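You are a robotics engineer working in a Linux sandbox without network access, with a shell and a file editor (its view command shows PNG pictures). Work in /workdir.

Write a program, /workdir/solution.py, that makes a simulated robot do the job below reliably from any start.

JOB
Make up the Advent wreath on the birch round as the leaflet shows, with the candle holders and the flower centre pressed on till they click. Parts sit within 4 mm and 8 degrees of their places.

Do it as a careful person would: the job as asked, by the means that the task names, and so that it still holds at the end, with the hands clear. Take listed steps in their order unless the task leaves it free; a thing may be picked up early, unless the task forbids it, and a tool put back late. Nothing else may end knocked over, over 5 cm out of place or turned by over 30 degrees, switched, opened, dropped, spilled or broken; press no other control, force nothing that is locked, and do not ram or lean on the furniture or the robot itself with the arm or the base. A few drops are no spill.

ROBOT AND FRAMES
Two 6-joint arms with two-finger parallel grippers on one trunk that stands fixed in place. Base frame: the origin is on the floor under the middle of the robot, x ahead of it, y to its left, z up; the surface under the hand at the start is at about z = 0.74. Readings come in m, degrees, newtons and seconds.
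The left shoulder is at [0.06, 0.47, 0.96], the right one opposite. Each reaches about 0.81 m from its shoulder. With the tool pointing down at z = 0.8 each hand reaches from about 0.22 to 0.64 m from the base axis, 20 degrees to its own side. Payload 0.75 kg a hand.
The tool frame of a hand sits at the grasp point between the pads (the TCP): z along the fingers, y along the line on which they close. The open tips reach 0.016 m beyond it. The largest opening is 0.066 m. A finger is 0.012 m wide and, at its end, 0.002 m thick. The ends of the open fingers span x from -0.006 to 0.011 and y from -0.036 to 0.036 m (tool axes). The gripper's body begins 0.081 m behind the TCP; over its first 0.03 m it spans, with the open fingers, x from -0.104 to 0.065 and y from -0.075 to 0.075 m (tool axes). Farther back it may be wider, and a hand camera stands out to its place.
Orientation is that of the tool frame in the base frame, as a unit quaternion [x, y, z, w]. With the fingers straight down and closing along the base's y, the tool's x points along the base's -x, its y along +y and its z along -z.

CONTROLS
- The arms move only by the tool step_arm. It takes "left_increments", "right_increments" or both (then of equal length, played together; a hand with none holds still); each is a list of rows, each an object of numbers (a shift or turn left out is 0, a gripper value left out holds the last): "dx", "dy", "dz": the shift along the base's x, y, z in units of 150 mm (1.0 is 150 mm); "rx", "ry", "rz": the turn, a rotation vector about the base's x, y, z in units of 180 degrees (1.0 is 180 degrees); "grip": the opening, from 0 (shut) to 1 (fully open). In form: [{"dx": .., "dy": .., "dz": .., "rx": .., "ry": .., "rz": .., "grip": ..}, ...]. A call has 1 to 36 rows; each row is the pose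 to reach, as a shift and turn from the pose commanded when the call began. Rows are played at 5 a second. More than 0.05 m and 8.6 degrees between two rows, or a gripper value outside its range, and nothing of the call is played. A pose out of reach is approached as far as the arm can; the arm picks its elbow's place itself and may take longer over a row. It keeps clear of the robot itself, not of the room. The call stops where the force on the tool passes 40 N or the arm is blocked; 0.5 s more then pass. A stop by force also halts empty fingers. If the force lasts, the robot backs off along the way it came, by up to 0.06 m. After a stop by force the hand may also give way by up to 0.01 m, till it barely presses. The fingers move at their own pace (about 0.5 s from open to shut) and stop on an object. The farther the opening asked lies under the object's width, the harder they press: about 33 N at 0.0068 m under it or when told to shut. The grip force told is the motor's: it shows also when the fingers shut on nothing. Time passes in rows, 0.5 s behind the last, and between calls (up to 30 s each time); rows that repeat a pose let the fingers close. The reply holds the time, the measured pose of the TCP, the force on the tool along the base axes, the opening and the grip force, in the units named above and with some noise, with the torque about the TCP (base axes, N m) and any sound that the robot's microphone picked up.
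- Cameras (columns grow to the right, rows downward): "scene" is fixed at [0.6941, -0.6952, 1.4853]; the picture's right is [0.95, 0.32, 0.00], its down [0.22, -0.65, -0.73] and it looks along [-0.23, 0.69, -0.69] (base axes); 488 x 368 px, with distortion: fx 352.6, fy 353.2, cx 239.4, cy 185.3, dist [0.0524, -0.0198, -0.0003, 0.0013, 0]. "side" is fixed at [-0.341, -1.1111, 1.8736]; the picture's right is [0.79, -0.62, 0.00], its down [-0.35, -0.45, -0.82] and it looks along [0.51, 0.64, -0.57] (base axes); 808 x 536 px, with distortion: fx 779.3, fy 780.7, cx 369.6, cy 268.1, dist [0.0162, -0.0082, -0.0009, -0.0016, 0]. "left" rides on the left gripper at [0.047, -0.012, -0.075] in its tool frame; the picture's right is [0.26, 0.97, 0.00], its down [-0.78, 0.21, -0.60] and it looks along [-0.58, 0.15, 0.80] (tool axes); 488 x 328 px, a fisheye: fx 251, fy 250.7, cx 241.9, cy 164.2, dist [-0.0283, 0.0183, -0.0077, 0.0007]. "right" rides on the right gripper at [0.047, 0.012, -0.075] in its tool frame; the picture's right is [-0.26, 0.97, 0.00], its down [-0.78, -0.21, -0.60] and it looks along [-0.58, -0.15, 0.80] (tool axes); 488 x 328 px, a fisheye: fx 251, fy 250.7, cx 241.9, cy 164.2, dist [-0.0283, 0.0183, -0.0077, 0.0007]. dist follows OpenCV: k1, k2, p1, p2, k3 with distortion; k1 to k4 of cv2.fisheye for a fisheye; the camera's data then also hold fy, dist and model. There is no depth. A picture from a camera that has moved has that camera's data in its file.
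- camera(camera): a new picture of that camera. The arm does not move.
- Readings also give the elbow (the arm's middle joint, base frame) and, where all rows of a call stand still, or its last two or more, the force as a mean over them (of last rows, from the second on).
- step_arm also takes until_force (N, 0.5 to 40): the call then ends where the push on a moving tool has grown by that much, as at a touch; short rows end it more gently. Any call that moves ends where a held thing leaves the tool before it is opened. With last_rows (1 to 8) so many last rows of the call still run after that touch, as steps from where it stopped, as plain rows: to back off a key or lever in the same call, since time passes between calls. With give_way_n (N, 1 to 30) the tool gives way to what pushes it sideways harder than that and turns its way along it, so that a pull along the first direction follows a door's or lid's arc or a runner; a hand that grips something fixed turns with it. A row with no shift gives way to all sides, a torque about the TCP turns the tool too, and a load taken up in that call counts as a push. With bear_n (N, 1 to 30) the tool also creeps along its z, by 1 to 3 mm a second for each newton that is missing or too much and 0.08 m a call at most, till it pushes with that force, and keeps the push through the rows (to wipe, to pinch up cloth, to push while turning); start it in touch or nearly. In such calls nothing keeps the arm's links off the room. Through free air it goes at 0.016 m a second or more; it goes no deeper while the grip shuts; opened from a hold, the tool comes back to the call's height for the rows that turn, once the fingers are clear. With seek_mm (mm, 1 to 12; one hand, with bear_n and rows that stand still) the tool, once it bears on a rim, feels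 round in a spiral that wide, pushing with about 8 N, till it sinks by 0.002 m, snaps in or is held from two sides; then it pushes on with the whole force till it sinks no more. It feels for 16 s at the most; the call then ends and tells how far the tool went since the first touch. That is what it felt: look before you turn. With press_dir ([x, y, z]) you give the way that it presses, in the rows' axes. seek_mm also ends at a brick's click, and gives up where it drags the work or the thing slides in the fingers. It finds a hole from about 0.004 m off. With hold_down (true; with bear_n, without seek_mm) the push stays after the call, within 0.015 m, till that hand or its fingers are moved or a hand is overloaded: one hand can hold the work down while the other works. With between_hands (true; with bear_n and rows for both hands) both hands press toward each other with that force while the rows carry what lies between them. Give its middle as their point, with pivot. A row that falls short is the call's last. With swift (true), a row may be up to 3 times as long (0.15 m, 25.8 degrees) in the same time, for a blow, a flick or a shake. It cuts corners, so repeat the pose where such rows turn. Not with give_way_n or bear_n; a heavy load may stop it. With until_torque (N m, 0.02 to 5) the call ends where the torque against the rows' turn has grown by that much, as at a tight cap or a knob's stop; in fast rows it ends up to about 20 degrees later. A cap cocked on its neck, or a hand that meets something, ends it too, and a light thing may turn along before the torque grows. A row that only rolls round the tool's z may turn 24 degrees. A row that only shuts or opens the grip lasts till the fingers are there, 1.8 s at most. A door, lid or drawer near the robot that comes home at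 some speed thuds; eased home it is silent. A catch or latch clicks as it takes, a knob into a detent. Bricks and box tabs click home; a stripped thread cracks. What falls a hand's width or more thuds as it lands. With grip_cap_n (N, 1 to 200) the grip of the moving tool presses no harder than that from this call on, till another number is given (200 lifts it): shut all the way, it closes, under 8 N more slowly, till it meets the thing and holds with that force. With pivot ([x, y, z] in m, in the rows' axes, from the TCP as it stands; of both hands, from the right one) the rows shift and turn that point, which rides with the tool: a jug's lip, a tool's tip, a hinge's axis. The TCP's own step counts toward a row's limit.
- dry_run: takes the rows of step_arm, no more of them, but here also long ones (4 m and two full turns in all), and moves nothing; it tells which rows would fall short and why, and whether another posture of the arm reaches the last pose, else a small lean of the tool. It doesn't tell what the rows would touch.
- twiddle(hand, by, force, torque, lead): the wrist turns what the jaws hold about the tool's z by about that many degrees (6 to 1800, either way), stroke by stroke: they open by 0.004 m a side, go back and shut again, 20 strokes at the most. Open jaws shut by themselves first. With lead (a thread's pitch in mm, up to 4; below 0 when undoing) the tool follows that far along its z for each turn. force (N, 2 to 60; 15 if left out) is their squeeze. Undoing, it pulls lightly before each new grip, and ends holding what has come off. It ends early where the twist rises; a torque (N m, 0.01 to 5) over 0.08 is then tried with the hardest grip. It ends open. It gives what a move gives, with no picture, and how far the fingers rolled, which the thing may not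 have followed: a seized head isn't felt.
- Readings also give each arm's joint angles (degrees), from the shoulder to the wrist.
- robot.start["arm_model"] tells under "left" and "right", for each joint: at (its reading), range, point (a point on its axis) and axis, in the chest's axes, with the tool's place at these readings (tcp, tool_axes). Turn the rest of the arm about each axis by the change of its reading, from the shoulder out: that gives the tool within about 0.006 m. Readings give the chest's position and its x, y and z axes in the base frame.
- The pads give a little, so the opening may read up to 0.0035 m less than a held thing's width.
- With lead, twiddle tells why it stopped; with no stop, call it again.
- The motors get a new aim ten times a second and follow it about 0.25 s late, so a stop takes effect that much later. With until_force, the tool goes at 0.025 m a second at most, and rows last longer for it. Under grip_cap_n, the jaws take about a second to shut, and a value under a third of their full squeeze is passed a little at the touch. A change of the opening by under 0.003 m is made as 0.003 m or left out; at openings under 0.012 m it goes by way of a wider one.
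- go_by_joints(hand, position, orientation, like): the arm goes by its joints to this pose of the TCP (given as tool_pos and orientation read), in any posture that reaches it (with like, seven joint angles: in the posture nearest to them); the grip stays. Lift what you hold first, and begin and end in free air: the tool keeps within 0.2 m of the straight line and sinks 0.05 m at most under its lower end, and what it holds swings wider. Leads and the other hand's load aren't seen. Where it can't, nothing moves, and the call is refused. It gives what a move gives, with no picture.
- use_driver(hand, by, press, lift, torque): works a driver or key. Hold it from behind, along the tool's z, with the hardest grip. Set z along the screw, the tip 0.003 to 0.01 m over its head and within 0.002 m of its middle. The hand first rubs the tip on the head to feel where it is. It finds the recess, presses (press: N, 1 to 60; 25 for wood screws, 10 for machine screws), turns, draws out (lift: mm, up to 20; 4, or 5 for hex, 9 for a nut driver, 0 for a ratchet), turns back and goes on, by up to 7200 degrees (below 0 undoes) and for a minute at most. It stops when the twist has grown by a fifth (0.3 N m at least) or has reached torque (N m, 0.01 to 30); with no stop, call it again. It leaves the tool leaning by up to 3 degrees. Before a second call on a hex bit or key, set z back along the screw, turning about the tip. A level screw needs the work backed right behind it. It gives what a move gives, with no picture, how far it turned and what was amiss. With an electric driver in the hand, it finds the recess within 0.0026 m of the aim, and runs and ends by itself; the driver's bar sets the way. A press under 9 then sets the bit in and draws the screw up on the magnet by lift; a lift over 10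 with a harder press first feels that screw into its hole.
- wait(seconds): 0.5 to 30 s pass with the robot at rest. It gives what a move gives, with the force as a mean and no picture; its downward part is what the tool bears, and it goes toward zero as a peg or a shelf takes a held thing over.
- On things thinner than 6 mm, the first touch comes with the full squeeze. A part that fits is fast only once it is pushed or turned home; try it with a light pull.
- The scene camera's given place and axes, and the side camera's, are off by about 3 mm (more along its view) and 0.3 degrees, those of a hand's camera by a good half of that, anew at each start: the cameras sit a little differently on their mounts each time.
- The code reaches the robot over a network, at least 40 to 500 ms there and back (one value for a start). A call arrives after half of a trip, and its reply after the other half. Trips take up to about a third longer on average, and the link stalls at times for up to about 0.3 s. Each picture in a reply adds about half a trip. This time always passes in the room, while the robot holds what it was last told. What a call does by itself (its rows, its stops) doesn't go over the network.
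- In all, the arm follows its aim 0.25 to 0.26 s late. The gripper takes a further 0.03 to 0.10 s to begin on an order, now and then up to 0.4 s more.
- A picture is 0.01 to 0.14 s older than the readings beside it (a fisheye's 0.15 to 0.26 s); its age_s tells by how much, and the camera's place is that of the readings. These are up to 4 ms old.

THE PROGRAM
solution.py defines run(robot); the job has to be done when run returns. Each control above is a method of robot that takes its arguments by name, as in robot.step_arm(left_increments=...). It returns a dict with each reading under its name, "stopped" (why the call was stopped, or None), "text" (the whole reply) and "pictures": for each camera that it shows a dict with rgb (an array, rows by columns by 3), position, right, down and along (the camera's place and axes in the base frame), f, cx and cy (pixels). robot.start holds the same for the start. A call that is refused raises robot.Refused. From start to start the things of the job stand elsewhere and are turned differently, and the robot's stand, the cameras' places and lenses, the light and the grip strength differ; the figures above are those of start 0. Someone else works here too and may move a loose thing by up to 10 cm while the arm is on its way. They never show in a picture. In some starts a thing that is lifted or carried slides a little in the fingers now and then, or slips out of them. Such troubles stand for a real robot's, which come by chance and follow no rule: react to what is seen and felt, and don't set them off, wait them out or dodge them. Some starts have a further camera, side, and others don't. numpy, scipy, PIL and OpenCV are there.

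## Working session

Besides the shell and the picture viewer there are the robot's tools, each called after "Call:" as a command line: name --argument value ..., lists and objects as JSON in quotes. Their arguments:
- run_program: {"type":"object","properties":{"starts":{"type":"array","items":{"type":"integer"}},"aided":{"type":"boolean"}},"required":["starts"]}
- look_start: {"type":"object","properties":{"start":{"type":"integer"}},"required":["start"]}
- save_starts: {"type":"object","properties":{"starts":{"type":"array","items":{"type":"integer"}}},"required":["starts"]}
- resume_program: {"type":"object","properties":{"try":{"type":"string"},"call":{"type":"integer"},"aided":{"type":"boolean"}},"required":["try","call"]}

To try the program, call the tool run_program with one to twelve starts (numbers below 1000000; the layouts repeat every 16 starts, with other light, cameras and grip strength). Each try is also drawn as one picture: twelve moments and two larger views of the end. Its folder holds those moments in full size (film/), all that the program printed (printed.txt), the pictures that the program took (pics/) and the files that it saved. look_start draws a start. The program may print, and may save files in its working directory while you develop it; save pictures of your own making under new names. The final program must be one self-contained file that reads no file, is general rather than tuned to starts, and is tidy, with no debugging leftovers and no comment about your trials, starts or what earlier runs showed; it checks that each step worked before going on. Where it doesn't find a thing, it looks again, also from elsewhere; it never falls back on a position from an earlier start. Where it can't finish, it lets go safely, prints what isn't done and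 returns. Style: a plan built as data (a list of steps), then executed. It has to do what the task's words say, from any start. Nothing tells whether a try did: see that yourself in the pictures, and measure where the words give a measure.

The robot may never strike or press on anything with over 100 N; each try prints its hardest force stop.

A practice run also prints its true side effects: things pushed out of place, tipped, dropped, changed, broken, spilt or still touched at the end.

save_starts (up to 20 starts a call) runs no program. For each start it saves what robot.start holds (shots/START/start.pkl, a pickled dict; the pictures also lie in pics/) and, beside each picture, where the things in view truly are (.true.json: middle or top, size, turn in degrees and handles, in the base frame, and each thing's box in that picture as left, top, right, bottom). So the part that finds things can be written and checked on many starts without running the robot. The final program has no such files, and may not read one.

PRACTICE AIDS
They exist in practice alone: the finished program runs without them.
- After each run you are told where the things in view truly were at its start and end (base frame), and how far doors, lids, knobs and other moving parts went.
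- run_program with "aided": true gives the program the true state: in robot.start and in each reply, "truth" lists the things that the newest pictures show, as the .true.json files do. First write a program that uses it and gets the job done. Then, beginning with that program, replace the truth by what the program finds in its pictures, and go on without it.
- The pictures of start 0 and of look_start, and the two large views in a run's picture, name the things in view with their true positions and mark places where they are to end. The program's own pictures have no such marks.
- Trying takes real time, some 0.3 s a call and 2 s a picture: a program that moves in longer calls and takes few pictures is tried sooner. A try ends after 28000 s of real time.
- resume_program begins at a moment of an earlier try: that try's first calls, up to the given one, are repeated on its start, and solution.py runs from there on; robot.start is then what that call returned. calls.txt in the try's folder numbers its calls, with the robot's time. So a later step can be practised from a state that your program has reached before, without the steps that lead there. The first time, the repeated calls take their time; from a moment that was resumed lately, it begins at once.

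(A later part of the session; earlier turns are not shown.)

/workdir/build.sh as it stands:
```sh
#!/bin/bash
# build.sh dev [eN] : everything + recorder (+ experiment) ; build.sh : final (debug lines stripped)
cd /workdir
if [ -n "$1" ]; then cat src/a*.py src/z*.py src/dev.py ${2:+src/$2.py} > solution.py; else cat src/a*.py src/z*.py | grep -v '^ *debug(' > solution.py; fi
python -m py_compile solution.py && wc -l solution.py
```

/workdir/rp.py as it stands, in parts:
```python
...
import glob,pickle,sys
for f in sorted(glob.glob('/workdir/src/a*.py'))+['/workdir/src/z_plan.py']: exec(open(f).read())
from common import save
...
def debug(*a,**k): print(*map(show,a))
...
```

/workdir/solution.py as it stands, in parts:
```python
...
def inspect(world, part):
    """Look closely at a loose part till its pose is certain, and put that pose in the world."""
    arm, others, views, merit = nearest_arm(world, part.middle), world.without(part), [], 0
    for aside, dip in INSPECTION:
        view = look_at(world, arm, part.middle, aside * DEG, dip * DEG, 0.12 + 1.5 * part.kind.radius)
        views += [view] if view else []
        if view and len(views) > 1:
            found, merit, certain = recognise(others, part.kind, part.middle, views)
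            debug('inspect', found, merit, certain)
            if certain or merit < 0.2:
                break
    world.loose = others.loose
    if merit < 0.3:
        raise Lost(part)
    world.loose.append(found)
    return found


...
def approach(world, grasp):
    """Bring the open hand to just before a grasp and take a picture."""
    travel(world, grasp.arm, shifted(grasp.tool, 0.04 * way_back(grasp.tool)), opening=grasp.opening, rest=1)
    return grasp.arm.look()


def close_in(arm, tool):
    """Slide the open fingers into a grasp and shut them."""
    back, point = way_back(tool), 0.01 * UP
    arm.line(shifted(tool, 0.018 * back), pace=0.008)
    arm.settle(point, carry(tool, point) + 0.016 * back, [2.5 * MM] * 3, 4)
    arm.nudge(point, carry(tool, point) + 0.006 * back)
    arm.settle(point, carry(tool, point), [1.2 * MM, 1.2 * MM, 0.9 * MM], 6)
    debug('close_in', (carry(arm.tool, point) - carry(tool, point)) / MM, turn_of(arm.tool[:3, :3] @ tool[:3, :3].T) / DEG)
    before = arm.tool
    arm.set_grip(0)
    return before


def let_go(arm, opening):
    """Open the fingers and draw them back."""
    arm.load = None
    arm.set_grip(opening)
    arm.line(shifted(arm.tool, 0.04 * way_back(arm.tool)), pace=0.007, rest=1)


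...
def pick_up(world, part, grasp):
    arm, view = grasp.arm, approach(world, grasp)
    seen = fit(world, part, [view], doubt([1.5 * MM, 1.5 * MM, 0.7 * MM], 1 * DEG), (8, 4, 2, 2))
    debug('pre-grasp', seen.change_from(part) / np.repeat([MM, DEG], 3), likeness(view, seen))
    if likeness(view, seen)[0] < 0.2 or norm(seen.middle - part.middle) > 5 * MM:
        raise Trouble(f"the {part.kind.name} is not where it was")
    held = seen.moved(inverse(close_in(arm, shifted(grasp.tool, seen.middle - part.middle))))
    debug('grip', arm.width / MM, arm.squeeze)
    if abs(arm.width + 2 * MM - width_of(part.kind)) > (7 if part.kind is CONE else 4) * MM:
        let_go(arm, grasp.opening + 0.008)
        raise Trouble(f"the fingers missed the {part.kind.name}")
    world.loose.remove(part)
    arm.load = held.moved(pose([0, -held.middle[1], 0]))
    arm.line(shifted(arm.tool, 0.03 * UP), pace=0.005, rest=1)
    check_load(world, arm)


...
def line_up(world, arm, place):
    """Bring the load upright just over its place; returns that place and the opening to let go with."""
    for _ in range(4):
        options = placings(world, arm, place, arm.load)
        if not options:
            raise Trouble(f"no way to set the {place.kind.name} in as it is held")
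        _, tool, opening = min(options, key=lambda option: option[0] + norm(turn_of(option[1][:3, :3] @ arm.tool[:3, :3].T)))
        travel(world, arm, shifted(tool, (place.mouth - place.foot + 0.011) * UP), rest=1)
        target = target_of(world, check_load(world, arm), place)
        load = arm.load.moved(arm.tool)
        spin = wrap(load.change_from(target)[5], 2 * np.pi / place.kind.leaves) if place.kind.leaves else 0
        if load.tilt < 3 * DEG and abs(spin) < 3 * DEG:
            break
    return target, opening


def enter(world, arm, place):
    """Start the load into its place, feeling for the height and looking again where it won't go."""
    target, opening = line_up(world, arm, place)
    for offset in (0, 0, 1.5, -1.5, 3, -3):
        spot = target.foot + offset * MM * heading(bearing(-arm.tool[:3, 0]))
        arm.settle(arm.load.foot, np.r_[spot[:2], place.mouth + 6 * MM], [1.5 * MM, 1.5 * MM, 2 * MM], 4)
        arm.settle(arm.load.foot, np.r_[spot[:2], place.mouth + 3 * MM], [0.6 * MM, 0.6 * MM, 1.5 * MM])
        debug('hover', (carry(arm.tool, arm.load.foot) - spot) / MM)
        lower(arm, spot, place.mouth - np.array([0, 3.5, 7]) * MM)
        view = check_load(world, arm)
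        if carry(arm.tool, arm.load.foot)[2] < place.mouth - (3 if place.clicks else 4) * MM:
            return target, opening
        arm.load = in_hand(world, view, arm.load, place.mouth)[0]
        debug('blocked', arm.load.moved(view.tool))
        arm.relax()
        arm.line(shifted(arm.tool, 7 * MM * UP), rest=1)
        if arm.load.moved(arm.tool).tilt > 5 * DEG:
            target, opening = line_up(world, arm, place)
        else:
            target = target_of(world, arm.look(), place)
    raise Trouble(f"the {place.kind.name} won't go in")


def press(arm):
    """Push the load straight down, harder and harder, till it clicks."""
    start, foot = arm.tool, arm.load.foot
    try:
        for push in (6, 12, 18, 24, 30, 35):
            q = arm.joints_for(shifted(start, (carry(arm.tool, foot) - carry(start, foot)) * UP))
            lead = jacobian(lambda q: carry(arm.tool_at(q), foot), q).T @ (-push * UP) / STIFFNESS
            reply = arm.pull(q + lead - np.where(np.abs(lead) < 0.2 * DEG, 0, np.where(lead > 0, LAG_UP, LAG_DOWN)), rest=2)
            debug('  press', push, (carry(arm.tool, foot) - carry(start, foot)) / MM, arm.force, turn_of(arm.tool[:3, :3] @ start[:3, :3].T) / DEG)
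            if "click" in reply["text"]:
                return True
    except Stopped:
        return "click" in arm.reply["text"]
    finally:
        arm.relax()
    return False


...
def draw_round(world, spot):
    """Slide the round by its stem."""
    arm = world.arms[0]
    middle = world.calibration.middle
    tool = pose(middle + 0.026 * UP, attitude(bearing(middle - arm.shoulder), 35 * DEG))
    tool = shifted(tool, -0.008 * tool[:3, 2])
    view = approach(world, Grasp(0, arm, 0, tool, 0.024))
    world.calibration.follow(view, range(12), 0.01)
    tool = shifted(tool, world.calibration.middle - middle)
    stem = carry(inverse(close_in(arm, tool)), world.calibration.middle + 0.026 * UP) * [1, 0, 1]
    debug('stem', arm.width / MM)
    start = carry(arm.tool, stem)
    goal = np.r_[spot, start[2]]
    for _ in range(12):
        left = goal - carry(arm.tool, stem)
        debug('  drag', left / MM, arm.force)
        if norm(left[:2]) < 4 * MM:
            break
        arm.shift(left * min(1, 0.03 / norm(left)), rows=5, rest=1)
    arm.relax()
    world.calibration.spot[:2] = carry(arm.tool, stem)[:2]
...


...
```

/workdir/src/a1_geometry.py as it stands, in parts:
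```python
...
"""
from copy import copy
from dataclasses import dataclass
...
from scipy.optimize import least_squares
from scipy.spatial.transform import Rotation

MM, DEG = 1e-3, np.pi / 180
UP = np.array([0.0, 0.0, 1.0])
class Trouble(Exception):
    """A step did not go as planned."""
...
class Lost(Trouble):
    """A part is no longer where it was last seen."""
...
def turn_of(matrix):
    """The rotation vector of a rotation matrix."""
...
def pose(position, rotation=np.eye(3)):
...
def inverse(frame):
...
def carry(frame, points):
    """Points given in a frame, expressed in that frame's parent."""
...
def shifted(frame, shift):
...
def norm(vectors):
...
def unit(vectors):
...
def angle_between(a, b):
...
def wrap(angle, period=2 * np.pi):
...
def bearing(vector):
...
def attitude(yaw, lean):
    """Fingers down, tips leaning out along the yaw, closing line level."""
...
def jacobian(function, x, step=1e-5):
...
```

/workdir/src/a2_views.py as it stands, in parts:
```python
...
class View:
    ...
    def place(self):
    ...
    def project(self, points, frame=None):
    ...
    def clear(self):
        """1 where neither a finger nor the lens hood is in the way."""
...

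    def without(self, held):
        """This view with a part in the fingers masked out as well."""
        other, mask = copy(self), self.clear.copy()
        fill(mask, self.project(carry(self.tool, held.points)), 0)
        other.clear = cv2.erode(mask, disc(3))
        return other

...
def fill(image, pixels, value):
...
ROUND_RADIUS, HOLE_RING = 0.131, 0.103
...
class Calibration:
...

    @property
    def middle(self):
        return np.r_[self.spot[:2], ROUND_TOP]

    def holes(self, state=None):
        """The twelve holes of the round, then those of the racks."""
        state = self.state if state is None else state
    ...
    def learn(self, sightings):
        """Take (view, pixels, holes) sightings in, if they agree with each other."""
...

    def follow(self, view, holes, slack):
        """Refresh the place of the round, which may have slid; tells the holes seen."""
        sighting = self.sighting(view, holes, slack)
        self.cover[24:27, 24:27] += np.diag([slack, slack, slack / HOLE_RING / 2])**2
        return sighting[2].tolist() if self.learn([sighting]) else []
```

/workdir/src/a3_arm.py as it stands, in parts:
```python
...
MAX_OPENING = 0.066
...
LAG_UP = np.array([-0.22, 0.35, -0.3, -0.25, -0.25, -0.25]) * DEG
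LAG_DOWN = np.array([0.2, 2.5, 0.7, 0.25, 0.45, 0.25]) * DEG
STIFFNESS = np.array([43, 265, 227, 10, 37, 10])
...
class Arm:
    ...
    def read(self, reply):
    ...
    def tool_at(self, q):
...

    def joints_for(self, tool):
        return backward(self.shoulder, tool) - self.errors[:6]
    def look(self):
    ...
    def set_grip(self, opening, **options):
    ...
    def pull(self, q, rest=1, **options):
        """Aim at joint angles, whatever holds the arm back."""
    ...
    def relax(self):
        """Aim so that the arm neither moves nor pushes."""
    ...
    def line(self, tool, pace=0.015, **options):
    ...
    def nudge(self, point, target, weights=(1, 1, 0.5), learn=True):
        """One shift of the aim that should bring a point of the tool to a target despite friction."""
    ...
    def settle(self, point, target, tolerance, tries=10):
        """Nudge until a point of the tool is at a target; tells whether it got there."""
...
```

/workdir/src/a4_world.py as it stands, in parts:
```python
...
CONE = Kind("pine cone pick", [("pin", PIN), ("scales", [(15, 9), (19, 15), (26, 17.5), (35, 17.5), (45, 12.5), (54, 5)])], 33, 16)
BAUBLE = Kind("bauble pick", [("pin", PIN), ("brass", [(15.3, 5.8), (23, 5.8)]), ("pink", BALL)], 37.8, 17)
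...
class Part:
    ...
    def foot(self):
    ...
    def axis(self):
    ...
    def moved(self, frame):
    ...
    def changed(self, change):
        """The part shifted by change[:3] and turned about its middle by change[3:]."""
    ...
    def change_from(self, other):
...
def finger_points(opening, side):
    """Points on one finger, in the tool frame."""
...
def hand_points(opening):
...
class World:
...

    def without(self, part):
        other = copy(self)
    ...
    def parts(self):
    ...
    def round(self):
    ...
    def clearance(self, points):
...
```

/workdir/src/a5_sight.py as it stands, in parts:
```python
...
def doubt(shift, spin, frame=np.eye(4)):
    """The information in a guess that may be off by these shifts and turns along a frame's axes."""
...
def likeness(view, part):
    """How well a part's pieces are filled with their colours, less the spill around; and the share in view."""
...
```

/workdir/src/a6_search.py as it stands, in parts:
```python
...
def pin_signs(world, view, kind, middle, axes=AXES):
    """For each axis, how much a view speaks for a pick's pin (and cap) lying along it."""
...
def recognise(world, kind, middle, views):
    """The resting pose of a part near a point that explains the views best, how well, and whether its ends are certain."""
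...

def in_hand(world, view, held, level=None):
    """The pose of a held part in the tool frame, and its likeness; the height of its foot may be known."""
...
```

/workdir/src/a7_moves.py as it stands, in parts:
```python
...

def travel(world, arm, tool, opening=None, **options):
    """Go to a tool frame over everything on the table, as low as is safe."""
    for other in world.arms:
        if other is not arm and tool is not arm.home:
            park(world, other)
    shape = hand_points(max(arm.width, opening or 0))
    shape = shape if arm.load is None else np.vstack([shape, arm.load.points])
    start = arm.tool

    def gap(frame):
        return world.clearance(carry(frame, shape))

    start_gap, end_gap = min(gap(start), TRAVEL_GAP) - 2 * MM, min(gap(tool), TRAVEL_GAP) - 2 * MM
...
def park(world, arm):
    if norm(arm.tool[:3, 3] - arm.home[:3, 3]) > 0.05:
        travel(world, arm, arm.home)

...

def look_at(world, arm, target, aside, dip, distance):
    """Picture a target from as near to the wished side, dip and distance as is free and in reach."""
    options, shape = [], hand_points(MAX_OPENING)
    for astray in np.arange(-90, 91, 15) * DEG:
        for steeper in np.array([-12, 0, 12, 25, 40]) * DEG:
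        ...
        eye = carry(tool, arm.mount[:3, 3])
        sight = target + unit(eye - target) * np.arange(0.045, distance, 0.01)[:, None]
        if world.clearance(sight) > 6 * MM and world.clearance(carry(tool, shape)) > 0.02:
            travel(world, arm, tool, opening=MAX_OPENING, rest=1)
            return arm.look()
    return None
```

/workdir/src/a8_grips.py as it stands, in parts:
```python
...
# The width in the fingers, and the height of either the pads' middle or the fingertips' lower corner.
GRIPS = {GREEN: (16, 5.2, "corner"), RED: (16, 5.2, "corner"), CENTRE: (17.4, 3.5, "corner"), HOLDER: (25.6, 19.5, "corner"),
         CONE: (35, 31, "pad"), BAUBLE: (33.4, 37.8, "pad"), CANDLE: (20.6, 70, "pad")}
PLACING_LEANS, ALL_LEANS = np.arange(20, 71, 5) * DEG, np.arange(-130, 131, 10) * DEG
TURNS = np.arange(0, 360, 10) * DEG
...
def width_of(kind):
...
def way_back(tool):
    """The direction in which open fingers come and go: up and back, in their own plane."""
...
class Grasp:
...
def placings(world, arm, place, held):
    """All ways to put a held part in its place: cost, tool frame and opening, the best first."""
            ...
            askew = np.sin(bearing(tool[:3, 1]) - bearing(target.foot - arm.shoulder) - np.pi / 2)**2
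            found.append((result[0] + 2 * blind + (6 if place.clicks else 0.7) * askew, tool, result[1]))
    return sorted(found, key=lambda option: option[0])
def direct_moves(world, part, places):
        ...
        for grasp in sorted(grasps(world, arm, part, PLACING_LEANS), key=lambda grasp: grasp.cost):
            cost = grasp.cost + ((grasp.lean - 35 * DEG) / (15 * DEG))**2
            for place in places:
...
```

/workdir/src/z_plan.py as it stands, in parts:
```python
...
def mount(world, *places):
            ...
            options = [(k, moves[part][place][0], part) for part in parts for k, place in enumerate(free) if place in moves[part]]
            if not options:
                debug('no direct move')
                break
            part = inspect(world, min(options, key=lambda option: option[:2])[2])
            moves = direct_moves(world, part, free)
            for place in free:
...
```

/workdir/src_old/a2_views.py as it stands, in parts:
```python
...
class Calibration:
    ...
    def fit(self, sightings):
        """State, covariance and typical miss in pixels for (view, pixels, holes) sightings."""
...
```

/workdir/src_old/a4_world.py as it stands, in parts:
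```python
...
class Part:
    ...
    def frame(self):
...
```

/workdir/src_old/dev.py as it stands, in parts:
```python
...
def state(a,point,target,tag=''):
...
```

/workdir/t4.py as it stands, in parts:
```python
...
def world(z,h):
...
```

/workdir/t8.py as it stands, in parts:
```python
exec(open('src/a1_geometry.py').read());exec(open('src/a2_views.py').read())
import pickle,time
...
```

View /workdir/v/a.png

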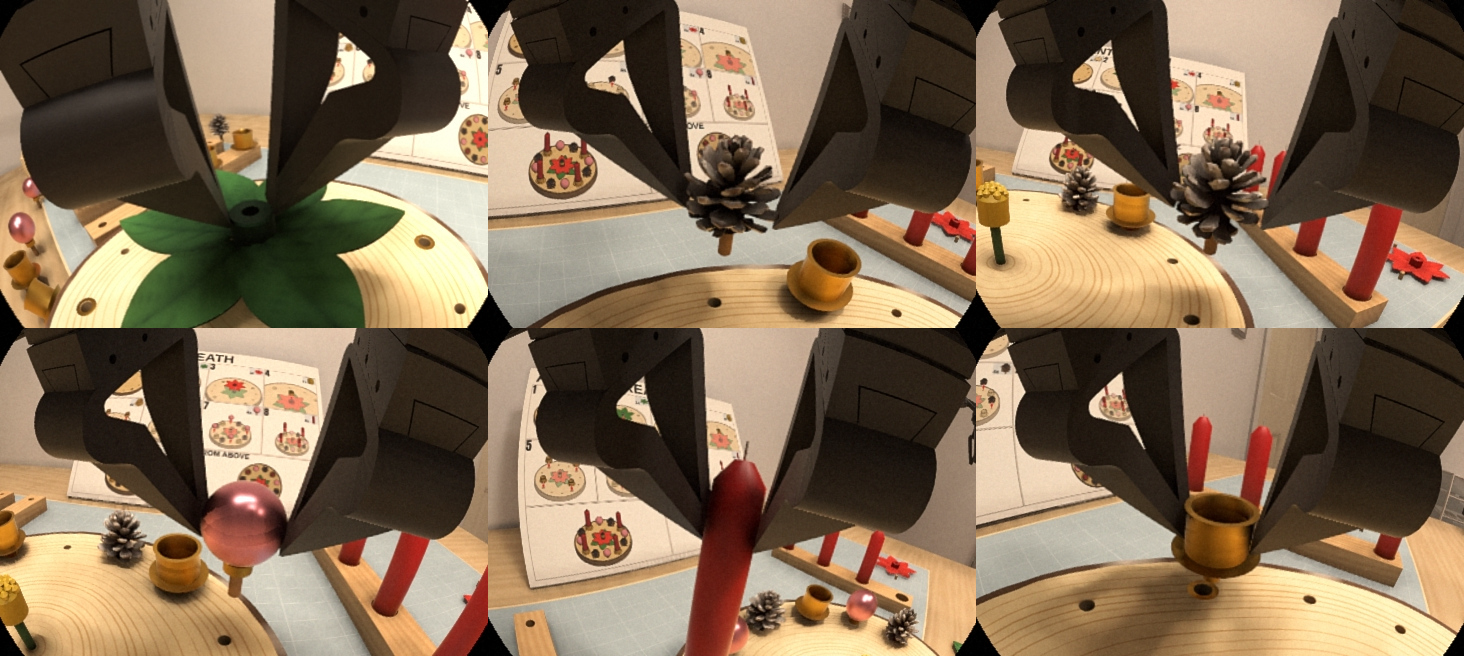

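```bash
cd /workdir
python - <<'E'
import re
def sub(f,a,b,c=1):
    s=open(f).read(); assert a in s,(f,a); open(f,'w').write(s.replace(a,b,c))
sub('src/a1_geometry.py','from copy import copy','from contextlib import contextmanager\nfrom copy import copy')
sub('src/a1_geometry.py','from scipy.spatial.transform','from scipy.spatial import cKDTree\nfrom scipy.spatial.transform')
sub('src/a2_views.py','''    def without(self, held):
        """This view with a part in the fingers masked out as well."""
        other, mask = copy(self), self.clear.copy()
        fill(mask, self.project(carry(self.tool, held.points)), 0)
''','''    def without(self, *bodies):
        """This view with convex bodies, given by points, masked out as well."""
        other, mask = copy(self), self.clear.copy()
        for points in bodies:
            fill(mask, self.project(points), 0)
''')
sub('src/a2_views.py','''    def follow(self, view, holes, slack):
        """Refresh the place of the round, which may have slid; tells the holes seen."""
        sighting = self.sighting(view, holes, slack)
        self.cover[24:27, 24:27] += np.diag([slack, slack, slack / HOLE_RING / 2])**2
        return sighting[2].tolist() if self.learn([sighting]) else []
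''','''    def follow(self, sightings, slack):
        """Refresh the place of the round, which may have slid, and place the views anew."""
        self.cover[24:27, 24:27] += np.diag([slack, slack, slack / HOLE_RING / 2])**2
        agreed = self.learn(sightings)
        for view, _, _ in sightings:
            view.place()
        return agreed

    @contextmanager
    def supple(self):
        """For a while, let the arms' errors give way to what is seen in their present postures."""
        errors, cover = self.state[:24].copy(), self.cover.copy()
        self.cover[:24, :24] += np.diag(np.tile(np.r_[[0.2 * DEG] * 6, np.zeros(6)], 2)**2)
        try:
            yield
        finally:
            self.state[:24], self.cover = errors, cover
''')
sub('src/a3_arm.py','''    def joints_for(self, tool):''','''    @property
    def shape(self):
        """Points on the hand and on its load, in the tool frame."""
        return np.vstack([hand_points(self.width)] + ([self.load.points] if self.load else []))

    def joints_for(self, tool):''')
sub('src/a4_world.py','''    def without(self, part):''','''    def other(self, arm):
        return self.arms[arm is self.arms[0]]

    def without(self, part):''')
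sub('src/a7_moves.py','''def travel(world, arm, tool, opening=None, **options):
    """Go to a tool frame over everything on the table, as low as is safe."""
    for other in world.arms:
        if other is not arm and tool is not arm.home:
            park(world, other)
    shape = hand_points(max(arm.width, opening or 0))
    shape = shape if arm.load is None else np.vstack([shape, arm.load.points])
    start = arm.tool

    def gap(frame):
        return world.clearance(carry(frame, shape))
''','''def travel(world, arm, tool, opening=None, alone=True, **options):
    """Go to a tool frame over everything on the table, as low as is safe."""
    other = world.other(arm)
    if alone:
        park(world, other)
    shape = np.vstack([arm.shape, hand_points(opening)]) if opening else arm.shape
    start, neighbour = arm.tool, cKDTree(carry(other.tool, other.shape))

    def gap(frame):
        points = carry(frame, shape)
        return min(world.clearance(points), neighbour.query(points, distance_upper_bound=0.05)[0].min() - 0.012)
''')
sub('src/a7_moves.py','travel(world, arm, arm.home)','travel(world, arm, arm.home, alone=False)')
sub('src/a7_moves.py','''def look_at(world, arm, target, aside, dip, distance):
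    """Picture a target from as near to the wished side, dip and distance as is free and in reach."""
    options, shape = [], hand_points(MAX_OPENING)
''','''def look_at(world, arm, target, aside, dip, distance, beside=None):
    """Picture a target from as near to the wished side, dip and distance as is free and in reach.

    Points that the other hand may take up are given as beside; without them it is parked.
    """
    options, shape = [], hand_points(MAX_OPENING)
    neighbour = cKDTree(np.zeros((1, 3)) if beside is None else beside)
''')
sub('src/a7_moves.py','''        sight = target + unit(eye - target) * np.arange(0.045, distance, 0.01)[:, None]
        if world.clearance(sight) > 6 * MM and world.clearance(carry(tool, shape)) > 0.02:
            travel(world, arm, tool, opening=MAX_OPENING, rest=1)
''','''        sight, hand = target + unit(eye - target) * np.arange(0.03 if beside is not None else 0.045, distance, 0.01)[:, None], carry(tool, shape)
        if world.clearance(sight) > 6 * MM and world.clearance(hand) > 0.02 and neighbour.query(hand)[0].min() > 0.035:
            travel(world, arm, tool, opening=MAX_OPENING, alone=beside is None, rest=1)
''')
s=open('src/a6_search.py').read(); i=s.index('def in_hand')
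open('src/a6_search.py','w').write(s[:i]+'''def in_hand(world, views, held):
    """The pose of a held part in the tool frame, and its likeness; the first view is that hand's own."""
    tool = views[0].tool
    guess = held.moved(tool)
    known = doubt(np.array([2.5, 1.5, 2.5]) * MM, np.array([2, 10, 2]) * DEG, tool)
    seeds = [guess.changed(np.r_[slide * guess.axis, tip * tool[:3, 1]])
             for slide, tip in ((0, 0), (0, 0.25), (0, -0.25), (0, 0.55), (0, -0.55), (0.007, 0), (-0.007, 0), (-0.014, 0))]

    def alike(part):
        return np.mean([likeness(view, part)[0] for view in views])

    def score(part):
        pin = np.mean([pin_signs(world, view, part.kind, part.middle, part.axis[None]) for view in views]) if part.kind in (CONE, BAUBLE) else 0
        return alike(part) + 0.3 * pin - 2 * norm(part.middle - guess.middle) - 0.08 * angle_between(part.axis, guess.axis)

    part = max((fit(world, seed, views, known, (8, 5, 3, 3)) for seed in seeds), key=score)
    part = fit(world, part, views, known, (3, 2, 2), guess)
    return part.moved(inverse(tool)), alike(part)
''')
sub('src/a8_grips.py','HOLDER: (25.6,','HOLDER: (27.6,')
sub('src/a8_grips.py','np.arange(20, 71, 5)','np.arange(0, 71, 5)')
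sub('src/a8_grips.py','((grasp.lean - 35 * DEG) / (15 * DEG))**2','((grasp.lean - (0 if places[0].clicks else 30 * DEG)) / (15 * DEG))**2')
sub('src/a8_grips.py','2 * blind +','2 * blind * (not place.clicks) +')
E
cat > src/a9_actions.py <<'E'


# ----------------------------------------------------------------- actions

TCP = np.zeros(3)
INSPECTION = ((-45, 42), (45, 42), (0, 28), (-85, 30), (85, 30), (0, 70))


def nearest_arm(world, point):
    return min(world.arms, key=lambda arm: norm(arm.shoulder - point))


def inspect(world, part):
    """Look closely at a loose part till its pose is certain, and put that pose in the world."""
    arm, others, views, merit = nearest_arm(world, part.middle), world.without(part), [], 0
    for aside, dip in INSPECTION:
        view = look_at(world, arm, part.middle, aside * DEG, dip * DEG, 0.12 + 1.5 * part.kind.radius)
        views += [view] if view else []
        if view and len(views) > 1:
            found, merit, certain = recognise(others, part.kind, part.middle, views)
            debug('inspect', found, merit, certain)
            if certain or merit < 0.2:
                break
    world.loose = others.loose
    if merit < 0.3:
        raise Lost(part)
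    world.loose.append(found)
    return found


def open_holes(world):
    return sorted(set(range(12)) - {place.hole for place in world.filled})


def follow_round(world, views, slack, holes=None):
    sightings = [world.calibration.sighting(view, open_holes(world) if holes is None else holes, max(slack, 2 * MM)) for view in views]
    agreed = world.calibration.follow(sightings, slack)
    debug('holes', [s[2].tolist() for s in sightings], world.calibration.miss, world.calibration.spot / [MM, MM, DEG])
    return agreed


def approach(world, grasp):
    """Bring the open hand to just before a grasp and take a picture."""
    travel(world, grasp.arm, shifted(grasp.tool, 0.04 * way_back(grasp.tool)), opening=grasp.opening, rest=1)
    return grasp.arm.look()


def close_in(arm, tool):
    """Slide the open fingers into a grasp and shut them."""
    back, point = way_back(tool), 0.01 * UP
    arm.line(shifted(tool, 0.018 * back), pace=0.008)
    arm.settle(point, carry(tool, point) + 0.016 * back, [2.5 * MM] * 3, 4)
    arm.nudge(point, carry(tool, point) + 0.006 * back)
    arm.settle(point, carry(tool, point), [1.2 * MM, 1.2 * MM, 0.9 * MM], 6)
    debug('close_in', (carry(arm.tool, point) - carry(tool, point)) / MM, turn_of(arm.tool[:3, :3] @ tool[:3, :3].T) / DEG)
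    before = arm.tool
    arm.set_grip(0)
    return before


def let_go(arm, opening):
    """Open the fingers and draw them back."""
    arm.load = None
    arm.set_grip(opening)
    arm.line(shifted(arm.tool, 0.04 * way_back(arm.tool)), pace=0.007, rest=1)


def pick_up(world, part, grasp):
    arm, view = grasp.arm, approach(world, grasp)
    seen = fit(world, part, [view], doubt([1.5 * MM, 1.5 * MM, 0.7 * MM], 1 * DEG), (8, 4, 2, 2))
    debug('pre-grasp', seen.change_from(part) / np.repeat([MM, DEG], 3), likeness(view, seen))
    if likeness(view, seen)[0] < 0.2 or norm(seen.middle - part.middle) > 5 * MM:
        raise Trouble(f"the {part.kind.name} is not where it was")
    held = seen.moved(inverse(close_in(arm, shifted(grasp.tool, seen.middle - part.middle))))
    debug('grip', arm.width / MM, arm.squeeze)
    if abs(arm.width + 1 * MM - width_of(part.kind)) > (7 if part.kind is CONE else 4) * MM:
        let_go(arm, grasp.opening + 0.008)
        raise Trouble(f"the fingers missed the {part.kind.name}")
    world.loose.remove(part)
    arm.load = held.moved(pose([0, -held.middle[1], 0]))
    arm.line(shifted(arm.tool, 0.03 * UP), pace=0.005, rest=1)


def hand_bodies(view):
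    """The fingers of a view's own hand, as convex bodies."""
    return [carry(view.tool, finger_points(view.width, side)) for side in (-1, 1)]


def watch(world, arm, place):
    """Bring the other hand's camera to where it sees the load and its place from the side."""
    helper, mouth = world.other(arm), np.r_[place.part.moved(world.wreath).foot[:2], place.mouth + 4 * MM]
    room = np.vstack([carry(shifted(arm.tool, shift), np.vstack([arm.shape, hand_points(arm.width + 0.016)]))
                      for shift in (TCP, (place.foot - place.mouth - 0.012) * UP, 0.03 * way_back(arm.tool))])
    aside = wrap(bearing(arm.tool[:3, 1]) - bearing(mouth - helper.shoulder), np.pi)
    view = look_at(world, helper, mouth, aside, 28 * DEG, 0.17, room)
    if view is None:
        raise Trouble("no side view of the place")
    return view


def measure(world, arm, place, side=None, slack=0.5 * MM):
    """Find the load and its place in both cameras; returns the place."""
    own, side = arm.look(), side or world.other(arm).look()
    if arm.width < width_of(arm.load.kind) / 2:
        raise Lost(arm.load.moved(arm.tool))
    load = arm.load.moved(own.tool)
    follow_round(world, [own, side], slack)
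    target = place.part.moved(world.wreath)
    before = [part.points for part in world.parts if part.kind.leaves == 0 and norm(part.middle - side.eye) < norm(load.middle - side.eye) - 0.02]
    held, score = in_hand(world, [own, side.without(*hand_bodies(own), *before)], arm.load)
    load = held.moved(own.tool)
    debug('in hand', held.change_from(arm.load) / np.repeat([MM, DEG], 3), score, load, 'off', (load.foot - np.r_[target.foot[:2], place.mouth]) / MM)
    arm.load = held
    return target


def draw_round(world, spot):
    """Slide the round by its stem."""
    arm = world.arms[0]
    middle = world.calibration.middle
    tool = pose(middle + 0.026 * UP, attitude(bearing(middle - arm.shoulder), 35 * DEG))
    tool = shifted(tool, -0.008 * tool[:3, 2])
    follow_round(world, [approach(world, Grasp(0, arm, 0, tool, 0.024))], 0.01)
    tool = shifted(tool, world.calibration.middle - middle)
    stem = carry(inverse(close_in(arm, tool)), world.calibration.middle + 0.026 * UP) * [1, 0, 1]
    debug('stem', arm.width / MM)
    start = carry(arm.tool, stem)
    goal = np.r_[spot, start[2]]
    for _ in range(12):
        left = goal - carry(arm.tool, stem)
        debug('  drag', left / MM, arm.force)
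        if norm(left[:2]) < 4 * MM:
            break
        arm.shift(left * min(1, 0.03 / norm(left)), rows=5, rest=1)
    arm.relax()
    world.calibration.spot[:2] = carry(arm.tool, stem)[:2]
    let_go(arm, 0.03)
    follow_round(world, [look_at(world, arm, world.calibration.middle, 0, 55 * DEG, 0.25)], 0.01)


def line_up(world, arm, place):
    """Bring the load upright just over its place; returns that place and the opening to let go with."""
    for attempt in range(4):
        options = placings(world, arm, place, arm.load)
        if not options:
            raise Trouble(f"no way to set the {place.kind.name} in as it is held")
        _, tool, opening = min(options, key=lambda option: option[0] + (1 + 20 * attempt) * norm(turn_of(option[1][:3, :3] @ arm.tool[:3, :3].T)))
        tool = shifted(tool, (place.mouth - place.foot + 0.010) * UP)
        near = attempt and norm(tool[:3, 3] - arm.tool[:3, 3]) < 0.02 and norm(turn_of(tool[:3, :3] @ arm.tool[:3, :3].T)) < 12 * DEG
        if near:
            arm.line(tool, rest=1)
        else:
            travel(world, arm, tool, rest=1)
        target = measure(world, arm, place, None if near else watch(world, arm, place), 2 * MM)
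        load = arm.load.moved(arm.tool)
        spin = wrap(load.change_from(target)[5], 2 * np.pi / place.kind.leaves) if place.kind.leaves else 0
        if load.tilt < 2.5 * DEG and abs(spin) < 3 * DEG:
            break
    return target, opening


def lower(arm, point, spot, levels, tries=2):
    """Take a point of the tool down over a spot, level by level; False where something holds it up."""
    for level in levels:
        for _ in range(tries):
            miss = arm.nudge(point, np.r_[spot[:2], level], learn=False)
            debug('  lower', level / MM, miss / MM, (arm.q - arm.aim) / DEG)
            if miss[2] < 1.5 * MM:
                break
        else:
            return False
    return True


def enter(world, arm, place):
    """Start the load into its place."""
    target, opening = line_up(world, arm, place)
    for _ in range(6):
        mouth = np.r_[target.foot[:2], place.mouth]
        arm.settle(arm.load.foot, mouth + 5 * MM * UP, [1.5 * MM, 1.5 * MM, 2 * MM], 4)
        arm.settle(arm.load.foot, mouth + 2.5 * MM * UP, [0.5 * MM, 0.5 * MM, 1.5 * MM])
        debug('hover', (carry(arm.tool, arm.load.foot) - mouth) / MM)
        mouth[:2] = measure(world, arm, place).foot[:2]
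        arm.settle(arm.load.foot, mouth + 2 * MM * UP, [0.5 * MM, 0.5 * MM, 1.5 * MM])
        debug('hover', (carry(arm.tool, arm.load.foot) - mouth) / MM)
        lower(arm, arm.load.foot, mouth, place.mouth - np.array([0.5, 3.5]) * MM)
        target = measure(world, arm, place)
        if carry(arm.tool, arm.load.foot)[2] < place.mouth - 2 * MM:
            return target, opening
        debug('blocked')
        arm.nudge(arm.load.foot, carry(arm.tool, arm.load.foot) + 4 * MM * UP, learn=False)
        if arm.load.moved(arm.tool).tilt > 5 * DEG:
            target, opening = line_up(world, arm, place)
    raise Trouble(f"the {place.kind.name} won't go in")


def press(world, arm, place):
    """Push the load straight down, harder and harder, till it clicks."""
    start, point = arm.tool, arm.load.middle
    try:
        for push in (4, 8, 12, 16, 20, 25, 30, 35):
            q = arm.joints_for(shifted(start, (carry(arm.tool, point) - carry(start, point)) * UP))
            lead = jacobian(lambda q: carry(arm.tool_at(q), point), q).T @ (-push * UP) / STIFFNESS
            reply = arm.pull(q + lead - np.where(np.abs(lead) < 0.2 * DEG, 0, np.where(lead > 0, LAG_UP, LAG_DOWN)), rest=2)
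            debug('  press', push, (carry(arm.tool, point) - carry(start, point)) / MM, arm.force, turn_of(arm.tool[:3, :3] @ start[:3, :3].T) / DEG, (arm.q - arm.aim) / DEG)
            measure(world, arm, place)
            if "snap" in reply["text"]:
                return True
    except Stopped:
        return "snap" in arm.reply["text"]
    finally:
        arm.relax()
    return False


def set_in(world, arm, place):
    with world.calibration.supple():
        target, opening = enter(world, arm, place)
        grip = arm.load.foot + arm.load.axis * ((0.008 * UP - arm.load.foot) @ arm.load.axis)
        height = norm(grip - arm.load.foot)
        lower(arm, grip, target.foot, np.arange(carry(arm.tool, grip)[2] - 3 * MM, place.foot + height, -3 * MM), 3)
        measure(world, arm, place)
        if place.clicks:
            debug('clicked', press(world, arm, place))
        let_go(arm, opening)
        views = [arm.look(), world.other(arm).look()]
        follow_round(world, views, 1 * MM, set(open_holes(world)) - {place.hole})
        target = place.part.moved(world.wreath)
        seen = fit(world, target, views, doubt([1 * MM, 1 * MM, 5 * MM], 4 * DEG))
        debug('placed', seen.change_from(target) / np.repeat([MM, DEG], 3), [likeness(view, seen)[0].round(2) for view in views], seen)
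    if likeness(views[0], seen)[0] < 0.2:
        raise Lost(target)
    world.filled.append(place)
E
python - <<'E'
s=open('/workdir/src/z_plan.py').read()
s=s.replace('''            if not options:
                debug('no direct move')
                break
            part = inspect(world, min(options, key=lambda option: option[:2])[2])
''','''            part = inspect(world, min(options, key=lambda option: option[:2])[2] if options else parts[0])
''')
open('/workdir/src/z_plan.py','w').write(s)
E
cat > src/e8.py <<'E'
PLAN=PLAN[:-1]
E
./build.sh dev e8
```

```text
1675 solution.py
```

Call:
run_program --starts '[13,14]' --aided true

```text
start 13: the program ran to its end; ended at 1309 s after 618 calls; force stops 1, the hardest at 43 N; side effects: none; picture: runs/012_start13/film.png
truly, at the start (base frame, m): red candle middle [0.455, -0.16, 0.8], turned -90.0 degrees; pine cone pick middle [0.507, 0.323, 0.775], turned -77.0 degrees; bauble pick middle [0.447, 0.408, 0.775], turned -121.0 degrees; red candle middle [0.525, -0.16, 0.8], turned -90.0 degrees; pine cone pick middle [0.365, 0.299, 0.767], turned -115.0 degrees; bauble pick middle [0.522, 0.4, 0.775], turned -164.0 degrees; red candle middle [0.595, -0.16, 0.8], turned -90.0 degrees; pine cone pick middle [0.595, 0.29, 0.779], turned -90.0 degrees; bauble pick middle [0.602, 0.426, 0.775], turned 176.0 degrees; red candle middle [0.665, -0.16, 0.8], turned -90.0 degrees; pine cone pick middle [0.665, 0.29, 0.779], turned -90.0 degrees; bauble pick middle [0.678, 0.407, 0.775], turned -50.0 degrees; green leaf whorl middle [0.691, -0.278, 0.754], turned -158.0 degrees; red petal whorl middle [0.475, -0.267, 0.754], turned -90.0 degrees; candle holder middle [0.382, 0.207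, 0.758], turned 33.0 degrees; candle holder middle [0.483, 0.252, 0.762], turned -68.0 degrees
truly, at the end (base frame, m): red candle middle [0.462, -0.146, 0.8], turned -89.0 degrees; pine cone pick middle [0.547, 0.34, 0.768], turned -104.0 degrees; bauble pick middle [0.424, 0.425, 0.761], turned -49.0 degrees; red candle middle [0.532, -0.144, 0.8], turned -85.0 degrees; pine cone pick middle [0.588, 0.048, 0.785], turned 168.0 degrees; bauble pick middle [0.515, 0.419, 0.761], turned -174.0 degrees; red candle middle [0.602, -0.143, 0.8], turned -86.0 degrees; pine cone pick middle [0.246, 0.011, 0.76], turned -66.0 degrees; bauble pick middle [0.594, 0.431, 0.761], turned 178.0 degrees; red candle middle [0.672, -0.142, 0.8], turned -89.0 degrees; pine cone pick middle [0.192, 0.035, 0.76], turned 150.0 degrees; bauble pick middle [0.671, 0.421, 0.761], turned -22.0 degrees; green leaf whorl middle [0.487, 0.068, 0.78], turned -106.0 degrees; red petal whorl middle [0.484, -0.253, 0.754], turned -89.0 degrees; candle holder middle [0.327, 0.099, 0.758], turned -123.0 degrees; candle holder middle [0.482, 0.267, 0.762], turned -70.0 degrees
176|380 TROUBLE no way to set the flower centre in as it is held
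338|578 TROUBLE the candle holder won't go in
362|643 TROUBLE no way to set the candle holder in as it is held
379|690 TROUBLE no way to set the candle holder in as it is held
396|750 TROUBLE lost sight of the candle holder
423|854 TROUBLE stopped in row 30 (right hand): the force on the tool passed its limit at 43 N (the readings are from after the stop); the commanded pose is now the measured one
436|919 TROUBLE lost sight of the pine cone pick
594|1190 TROUBLE no way to set the pine cone pick in as it is held
603|1234 TROUBLE lost sight of the bauble pick
608|1262 TROUBLE lost sight of the bauble pick
612|1283 TROUBLE lost sight of the bauble pick
617|1304 TROUBLE lost sight of the bauble pick
cpu 210 s, filled 2

start 14: the program ran to its end; ended at 1626 s after 1068 calls; force stops 0; side effects: none; picture: runs/012_start14/film.png
truly, at the start (base frame, m): red candle middle [0.455, -0.16, 0.8], turned -90.0 degrees; pine cone pick middle [0.455, 0.29, 0.779], turned -90.0 degrees; bauble pick middle [0.395, 0.436, 0.767], turned 107.0 degrees; red candle middle [0.525, -0.16, 0.8], turned -90.0 degrees; pine cone pick middle [0.526, 0.257, 0.775], turned 145.0 degrees; bauble pick middle [0.372, 0.288, 0.767], turned -74.0 degrees; red candle middle [0.595, -0.16, 0.8], turned -90.0 degrees; pine cone pick middle [0.689, 0.429, 0.775], turned 125.0 degrees; bauble pick middle [0.602, 0.331, 0.775], turned 174.0 degrees; red candle middle [0.665, -0.16, 0.8], turned -90.0 degrees; pine cone pick middle [0.714, 0.314, 0.775], turned -34.0 degrees; bauble pick middle [0.562, 0.424, 0.775], turned -76.0 degrees; green leaf whorl middle [0.658, -0.335, 0.754], turned 35.0 degrees; red petal whorl middle [0.488, -0.317, 0.754], turned 35.0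 degrees; candle holder middle [0.386, 0.166, 0.758], turned 76.0 degrees; candle holder middle [0.359, 0.228, 0.758], turned 124.0 degrees
truly, at the end (base frame, m): red candle middle [0.455, -0.16, 0.8], turned -90.0 degrees; pine cone pick middle [0.455, 0.29, 0.779], turned -90.0 degrees; bauble pick middle [0.453, 0.146, 0.785], turned 66.0 degrees; red candle middle [0.525, -0.16, 0.8], turned -92.0 degrees; pine cone pick middle [0.268, 0.142, 0.76], turned -180.0 degrees; bauble pick middle [0.583, 0.08, 0.785], turned -46.0 degrees; red candle middle [0.595, -0.16, 0.8], turned -92.0 degrees; pine cone pick middle [0.586, 0.027, 0.785], turned 109.0 degrees; bauble pick middle [0.517, -0.05, 0.785], turned 140.0 degrees; red candle middle [0.665, -0.16, 0.8], turned -90.0 degrees; pine cone pick middle [0.464, -0.053, 0.785], turned -42.0 degrees; bauble pick middle [0.308, -0.152, 0.755], turned -169.0 degrees; green leaf whorl middle [0.296, -0.099, 0.746], turned 86.0 degrees; red petal whorl middle [0.488, -0.318, 0.754], turned 35.0 degrees; candle holder middle [0.286, 0.188, 0.758], turned 83.0 degrees; candle holder middle [0.359, 0.228, 0.758], turned 124.0 degrees
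126|251 TROUBLE no way to set the green leaf whorl in as it is held
303|505 TROUBLE the candle holder won't go in
441|663 TROUBLE the candle holder won't go in
450|690 TROUBLE lost sight of the candle holder
568|920 TROUBLE no free way
842|1296 TROUBLE the bauble pick won't go in
cpu 235 s, filled 5
```

```bash
cd /workdir; ls runs | tail -3; python dl.py 012_start14 90-305 close_in,pre-grasp,grip,inspect,holes | head -120
```

```text
011_start14
012_start13
012_start14
100 in hand [0.8 1.4 0.2 0.7 1.1 -0.2] 0.83 <[480.3 54.7 808.8] tilt 2 az 1> off [-2. 0.1 3.8]
107 hover [0. 0.4 3.3]
109 in hand [0.1 0.1 0.1 0.1 0.2 -0.2] 0.84 <[483.7 55.9 808.6] tilt 2 az 1> off [1. 1.6 3.6]
114 hover [0.2 -0. 2.]
   L 804.5[0.1 -0.4 0.2] 801.5[0.5 -0. 3.2] 801.5[0.7 1.1 2.6]
119 in hand [0.7 -0.1 -0.4 -0.2 10.5 -3.4] 0.81 <[483.7 54.8 804.8] tilt 12 az 3> off [0.8 0.6 -0.2]
119 blocked
126 in hand [0.4 -0.3 -0.7 -1. 8.6 -2.7] 0.79 <[481.5 51. 810.4] tilt 9 az 3> off [-1.2 -3.2 5.4]
126 TROUBLE no way to set the green leaf whorl in as it is held
168 MOVE candle holder 9 left 35.00 7.68
183 in hand [0.1 -0.1 0.1 0.6 7.6 -0.] 0.69 <[550.1 -17.4 776.4] tilt 8 az -35> off [-5.6 0. 3.4]
186 in hand [-0. -0. -0.5 0.4 -0.2 -0.1] 0.69 <[553.5 -16. 773.6] tilt 1 az -18> off [-2.2 1.6 0.6]
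191 hover [-0.4 0. 2.8]
193 in hand [-0.3 -0.1 0.6 -0.5 -0.5 0.8] 0.67 <[557. -19. 775.8] tilt 1 az 161> off [1.4 -1.5 2.8]
195 hover [-0.2 0.3 1.9]
   L 772.5[-0.5 0.3 -0.3] 769.5[0.6 -0.9 3.2] 769.5[1.6 -1.6 3.3]
200 in hand [0.1 0. -0.3 0. 2.7 -0.1] 0.70 <[556.8 -19.3 773.3] tilt 0 az -90> off [0.8 -1.3 0.3]
200 blocked
203 hover [-0.1 0.3 3.5]
205 in hand [0. 0. -0.2 0.2 -0.2 0.1] 0.69 <[556.8 -19. 776.9] tilt 1 az -48> off [0.8 -0.9 3.9]
209 hover [-0.5 -0.1 2.]
   L 772.5[0.3 -0.3 0.9] 769.5[0.6 -0.6 3.9] 769.5[2.7 -2.1 4.]
214 in hand [0.3 0.2 -0.4 0.2 6.3 -0.1] 0.70 <[556.9 -19.1 773.9] tilt 6 az -38> off [0.5 -0.9 0.9]
214 blocked
220 in hand [0.3 0.2 0. 0.4 -0.2 0.] 0.65 <[553.3 -16. 774.4] tilt 1 az -39> off [-2.8 2.4 1.4]
224 hover [0. 0.3 2.4]
226 in hand [-0.2 0.2 0.5 0.5 -0.9 -0.5] 0.64 <[558. -19.4 775.3] tilt 1 az 111> off [1.7 -1. 2.3]
230 hover [-0.2 -0.4 1.9]
   L 772.5[-0.2 -0.5 1.1] 769.5[-0.1 -0.4 3.3] 769.5[0.2 -0.9 3.3]
235 in hand [-0.1 -0.2 -0. -0.3 0.7 0.9] 0.64 <[557.3 -19.8 773.4] tilt 0 az -79> off [0.4 -0.7 0.4]
235 blocked
243 hover [0. 0.3 2.4]
245 in hand [0.1 0.1 0. 0.7 -0.5 -0.3] 0.64 <[557.8 -19.7 775.6] tilt 0 az -20> off [0.9 -0.2 2.6]
247 hover [0.1 0.2 3.1]
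   L 772.5[1.2 -1.1 4.2] 772.5[1.5 -1.9 2.8]
251 in hand [-0.2 -0. 0.4 0.3 -0.4 0.3] 0.62 <[560. -22.1 775.8] tilt 1 az 128> off [3.5 -2.7 2.8]
251 blocked
264 hover [0.3 0.1 3.3]
266 in hand [-0. 0. 0.1 0.2 -0.1 0.] 0.62 <[557.9 -20.1 776.9] tilt 1 az -50> off [1.1 -0.9 3.9]
270 hover [0.2 0.2 3.1]
   L 772.5[0.9 -1.3 4.4] 772.5[0.2 -0.8 1.4] 769.5[0.1 -0.9 4.3] 769.5[1. -1.8 3.4]
276 in hand [0.1 0. -0.5 0.2 1.3 0.2] 0.64 <[557.8 -21.5 773.6] tilt 0 az 14> off [0.8 -2.4 0.6]
276 blocked
290 hover [0.3 -0. 3.4]
292 in hand [-0. 0. 0.1 0.4 -0.3 -0.1] 0.62 <[558.5 -19.9 776.7] tilt 1 az -6> off [1.9 -0.8 3.7]
298 hover [-0.2 0.1 2.5]
   L 772.5[1.1 -0.9 3.7] 772.5[1.3 -1.8 3.2]
302 in hand [0.2 0.2 -0.1 0.7 -0.2 -0.2] 0.63 <[558.4 -21.6 776.1] tilt 1 az 54> off [2. -2.4 3.1]
302 blocked
303 TROUBLE the candle holder won't go in
```

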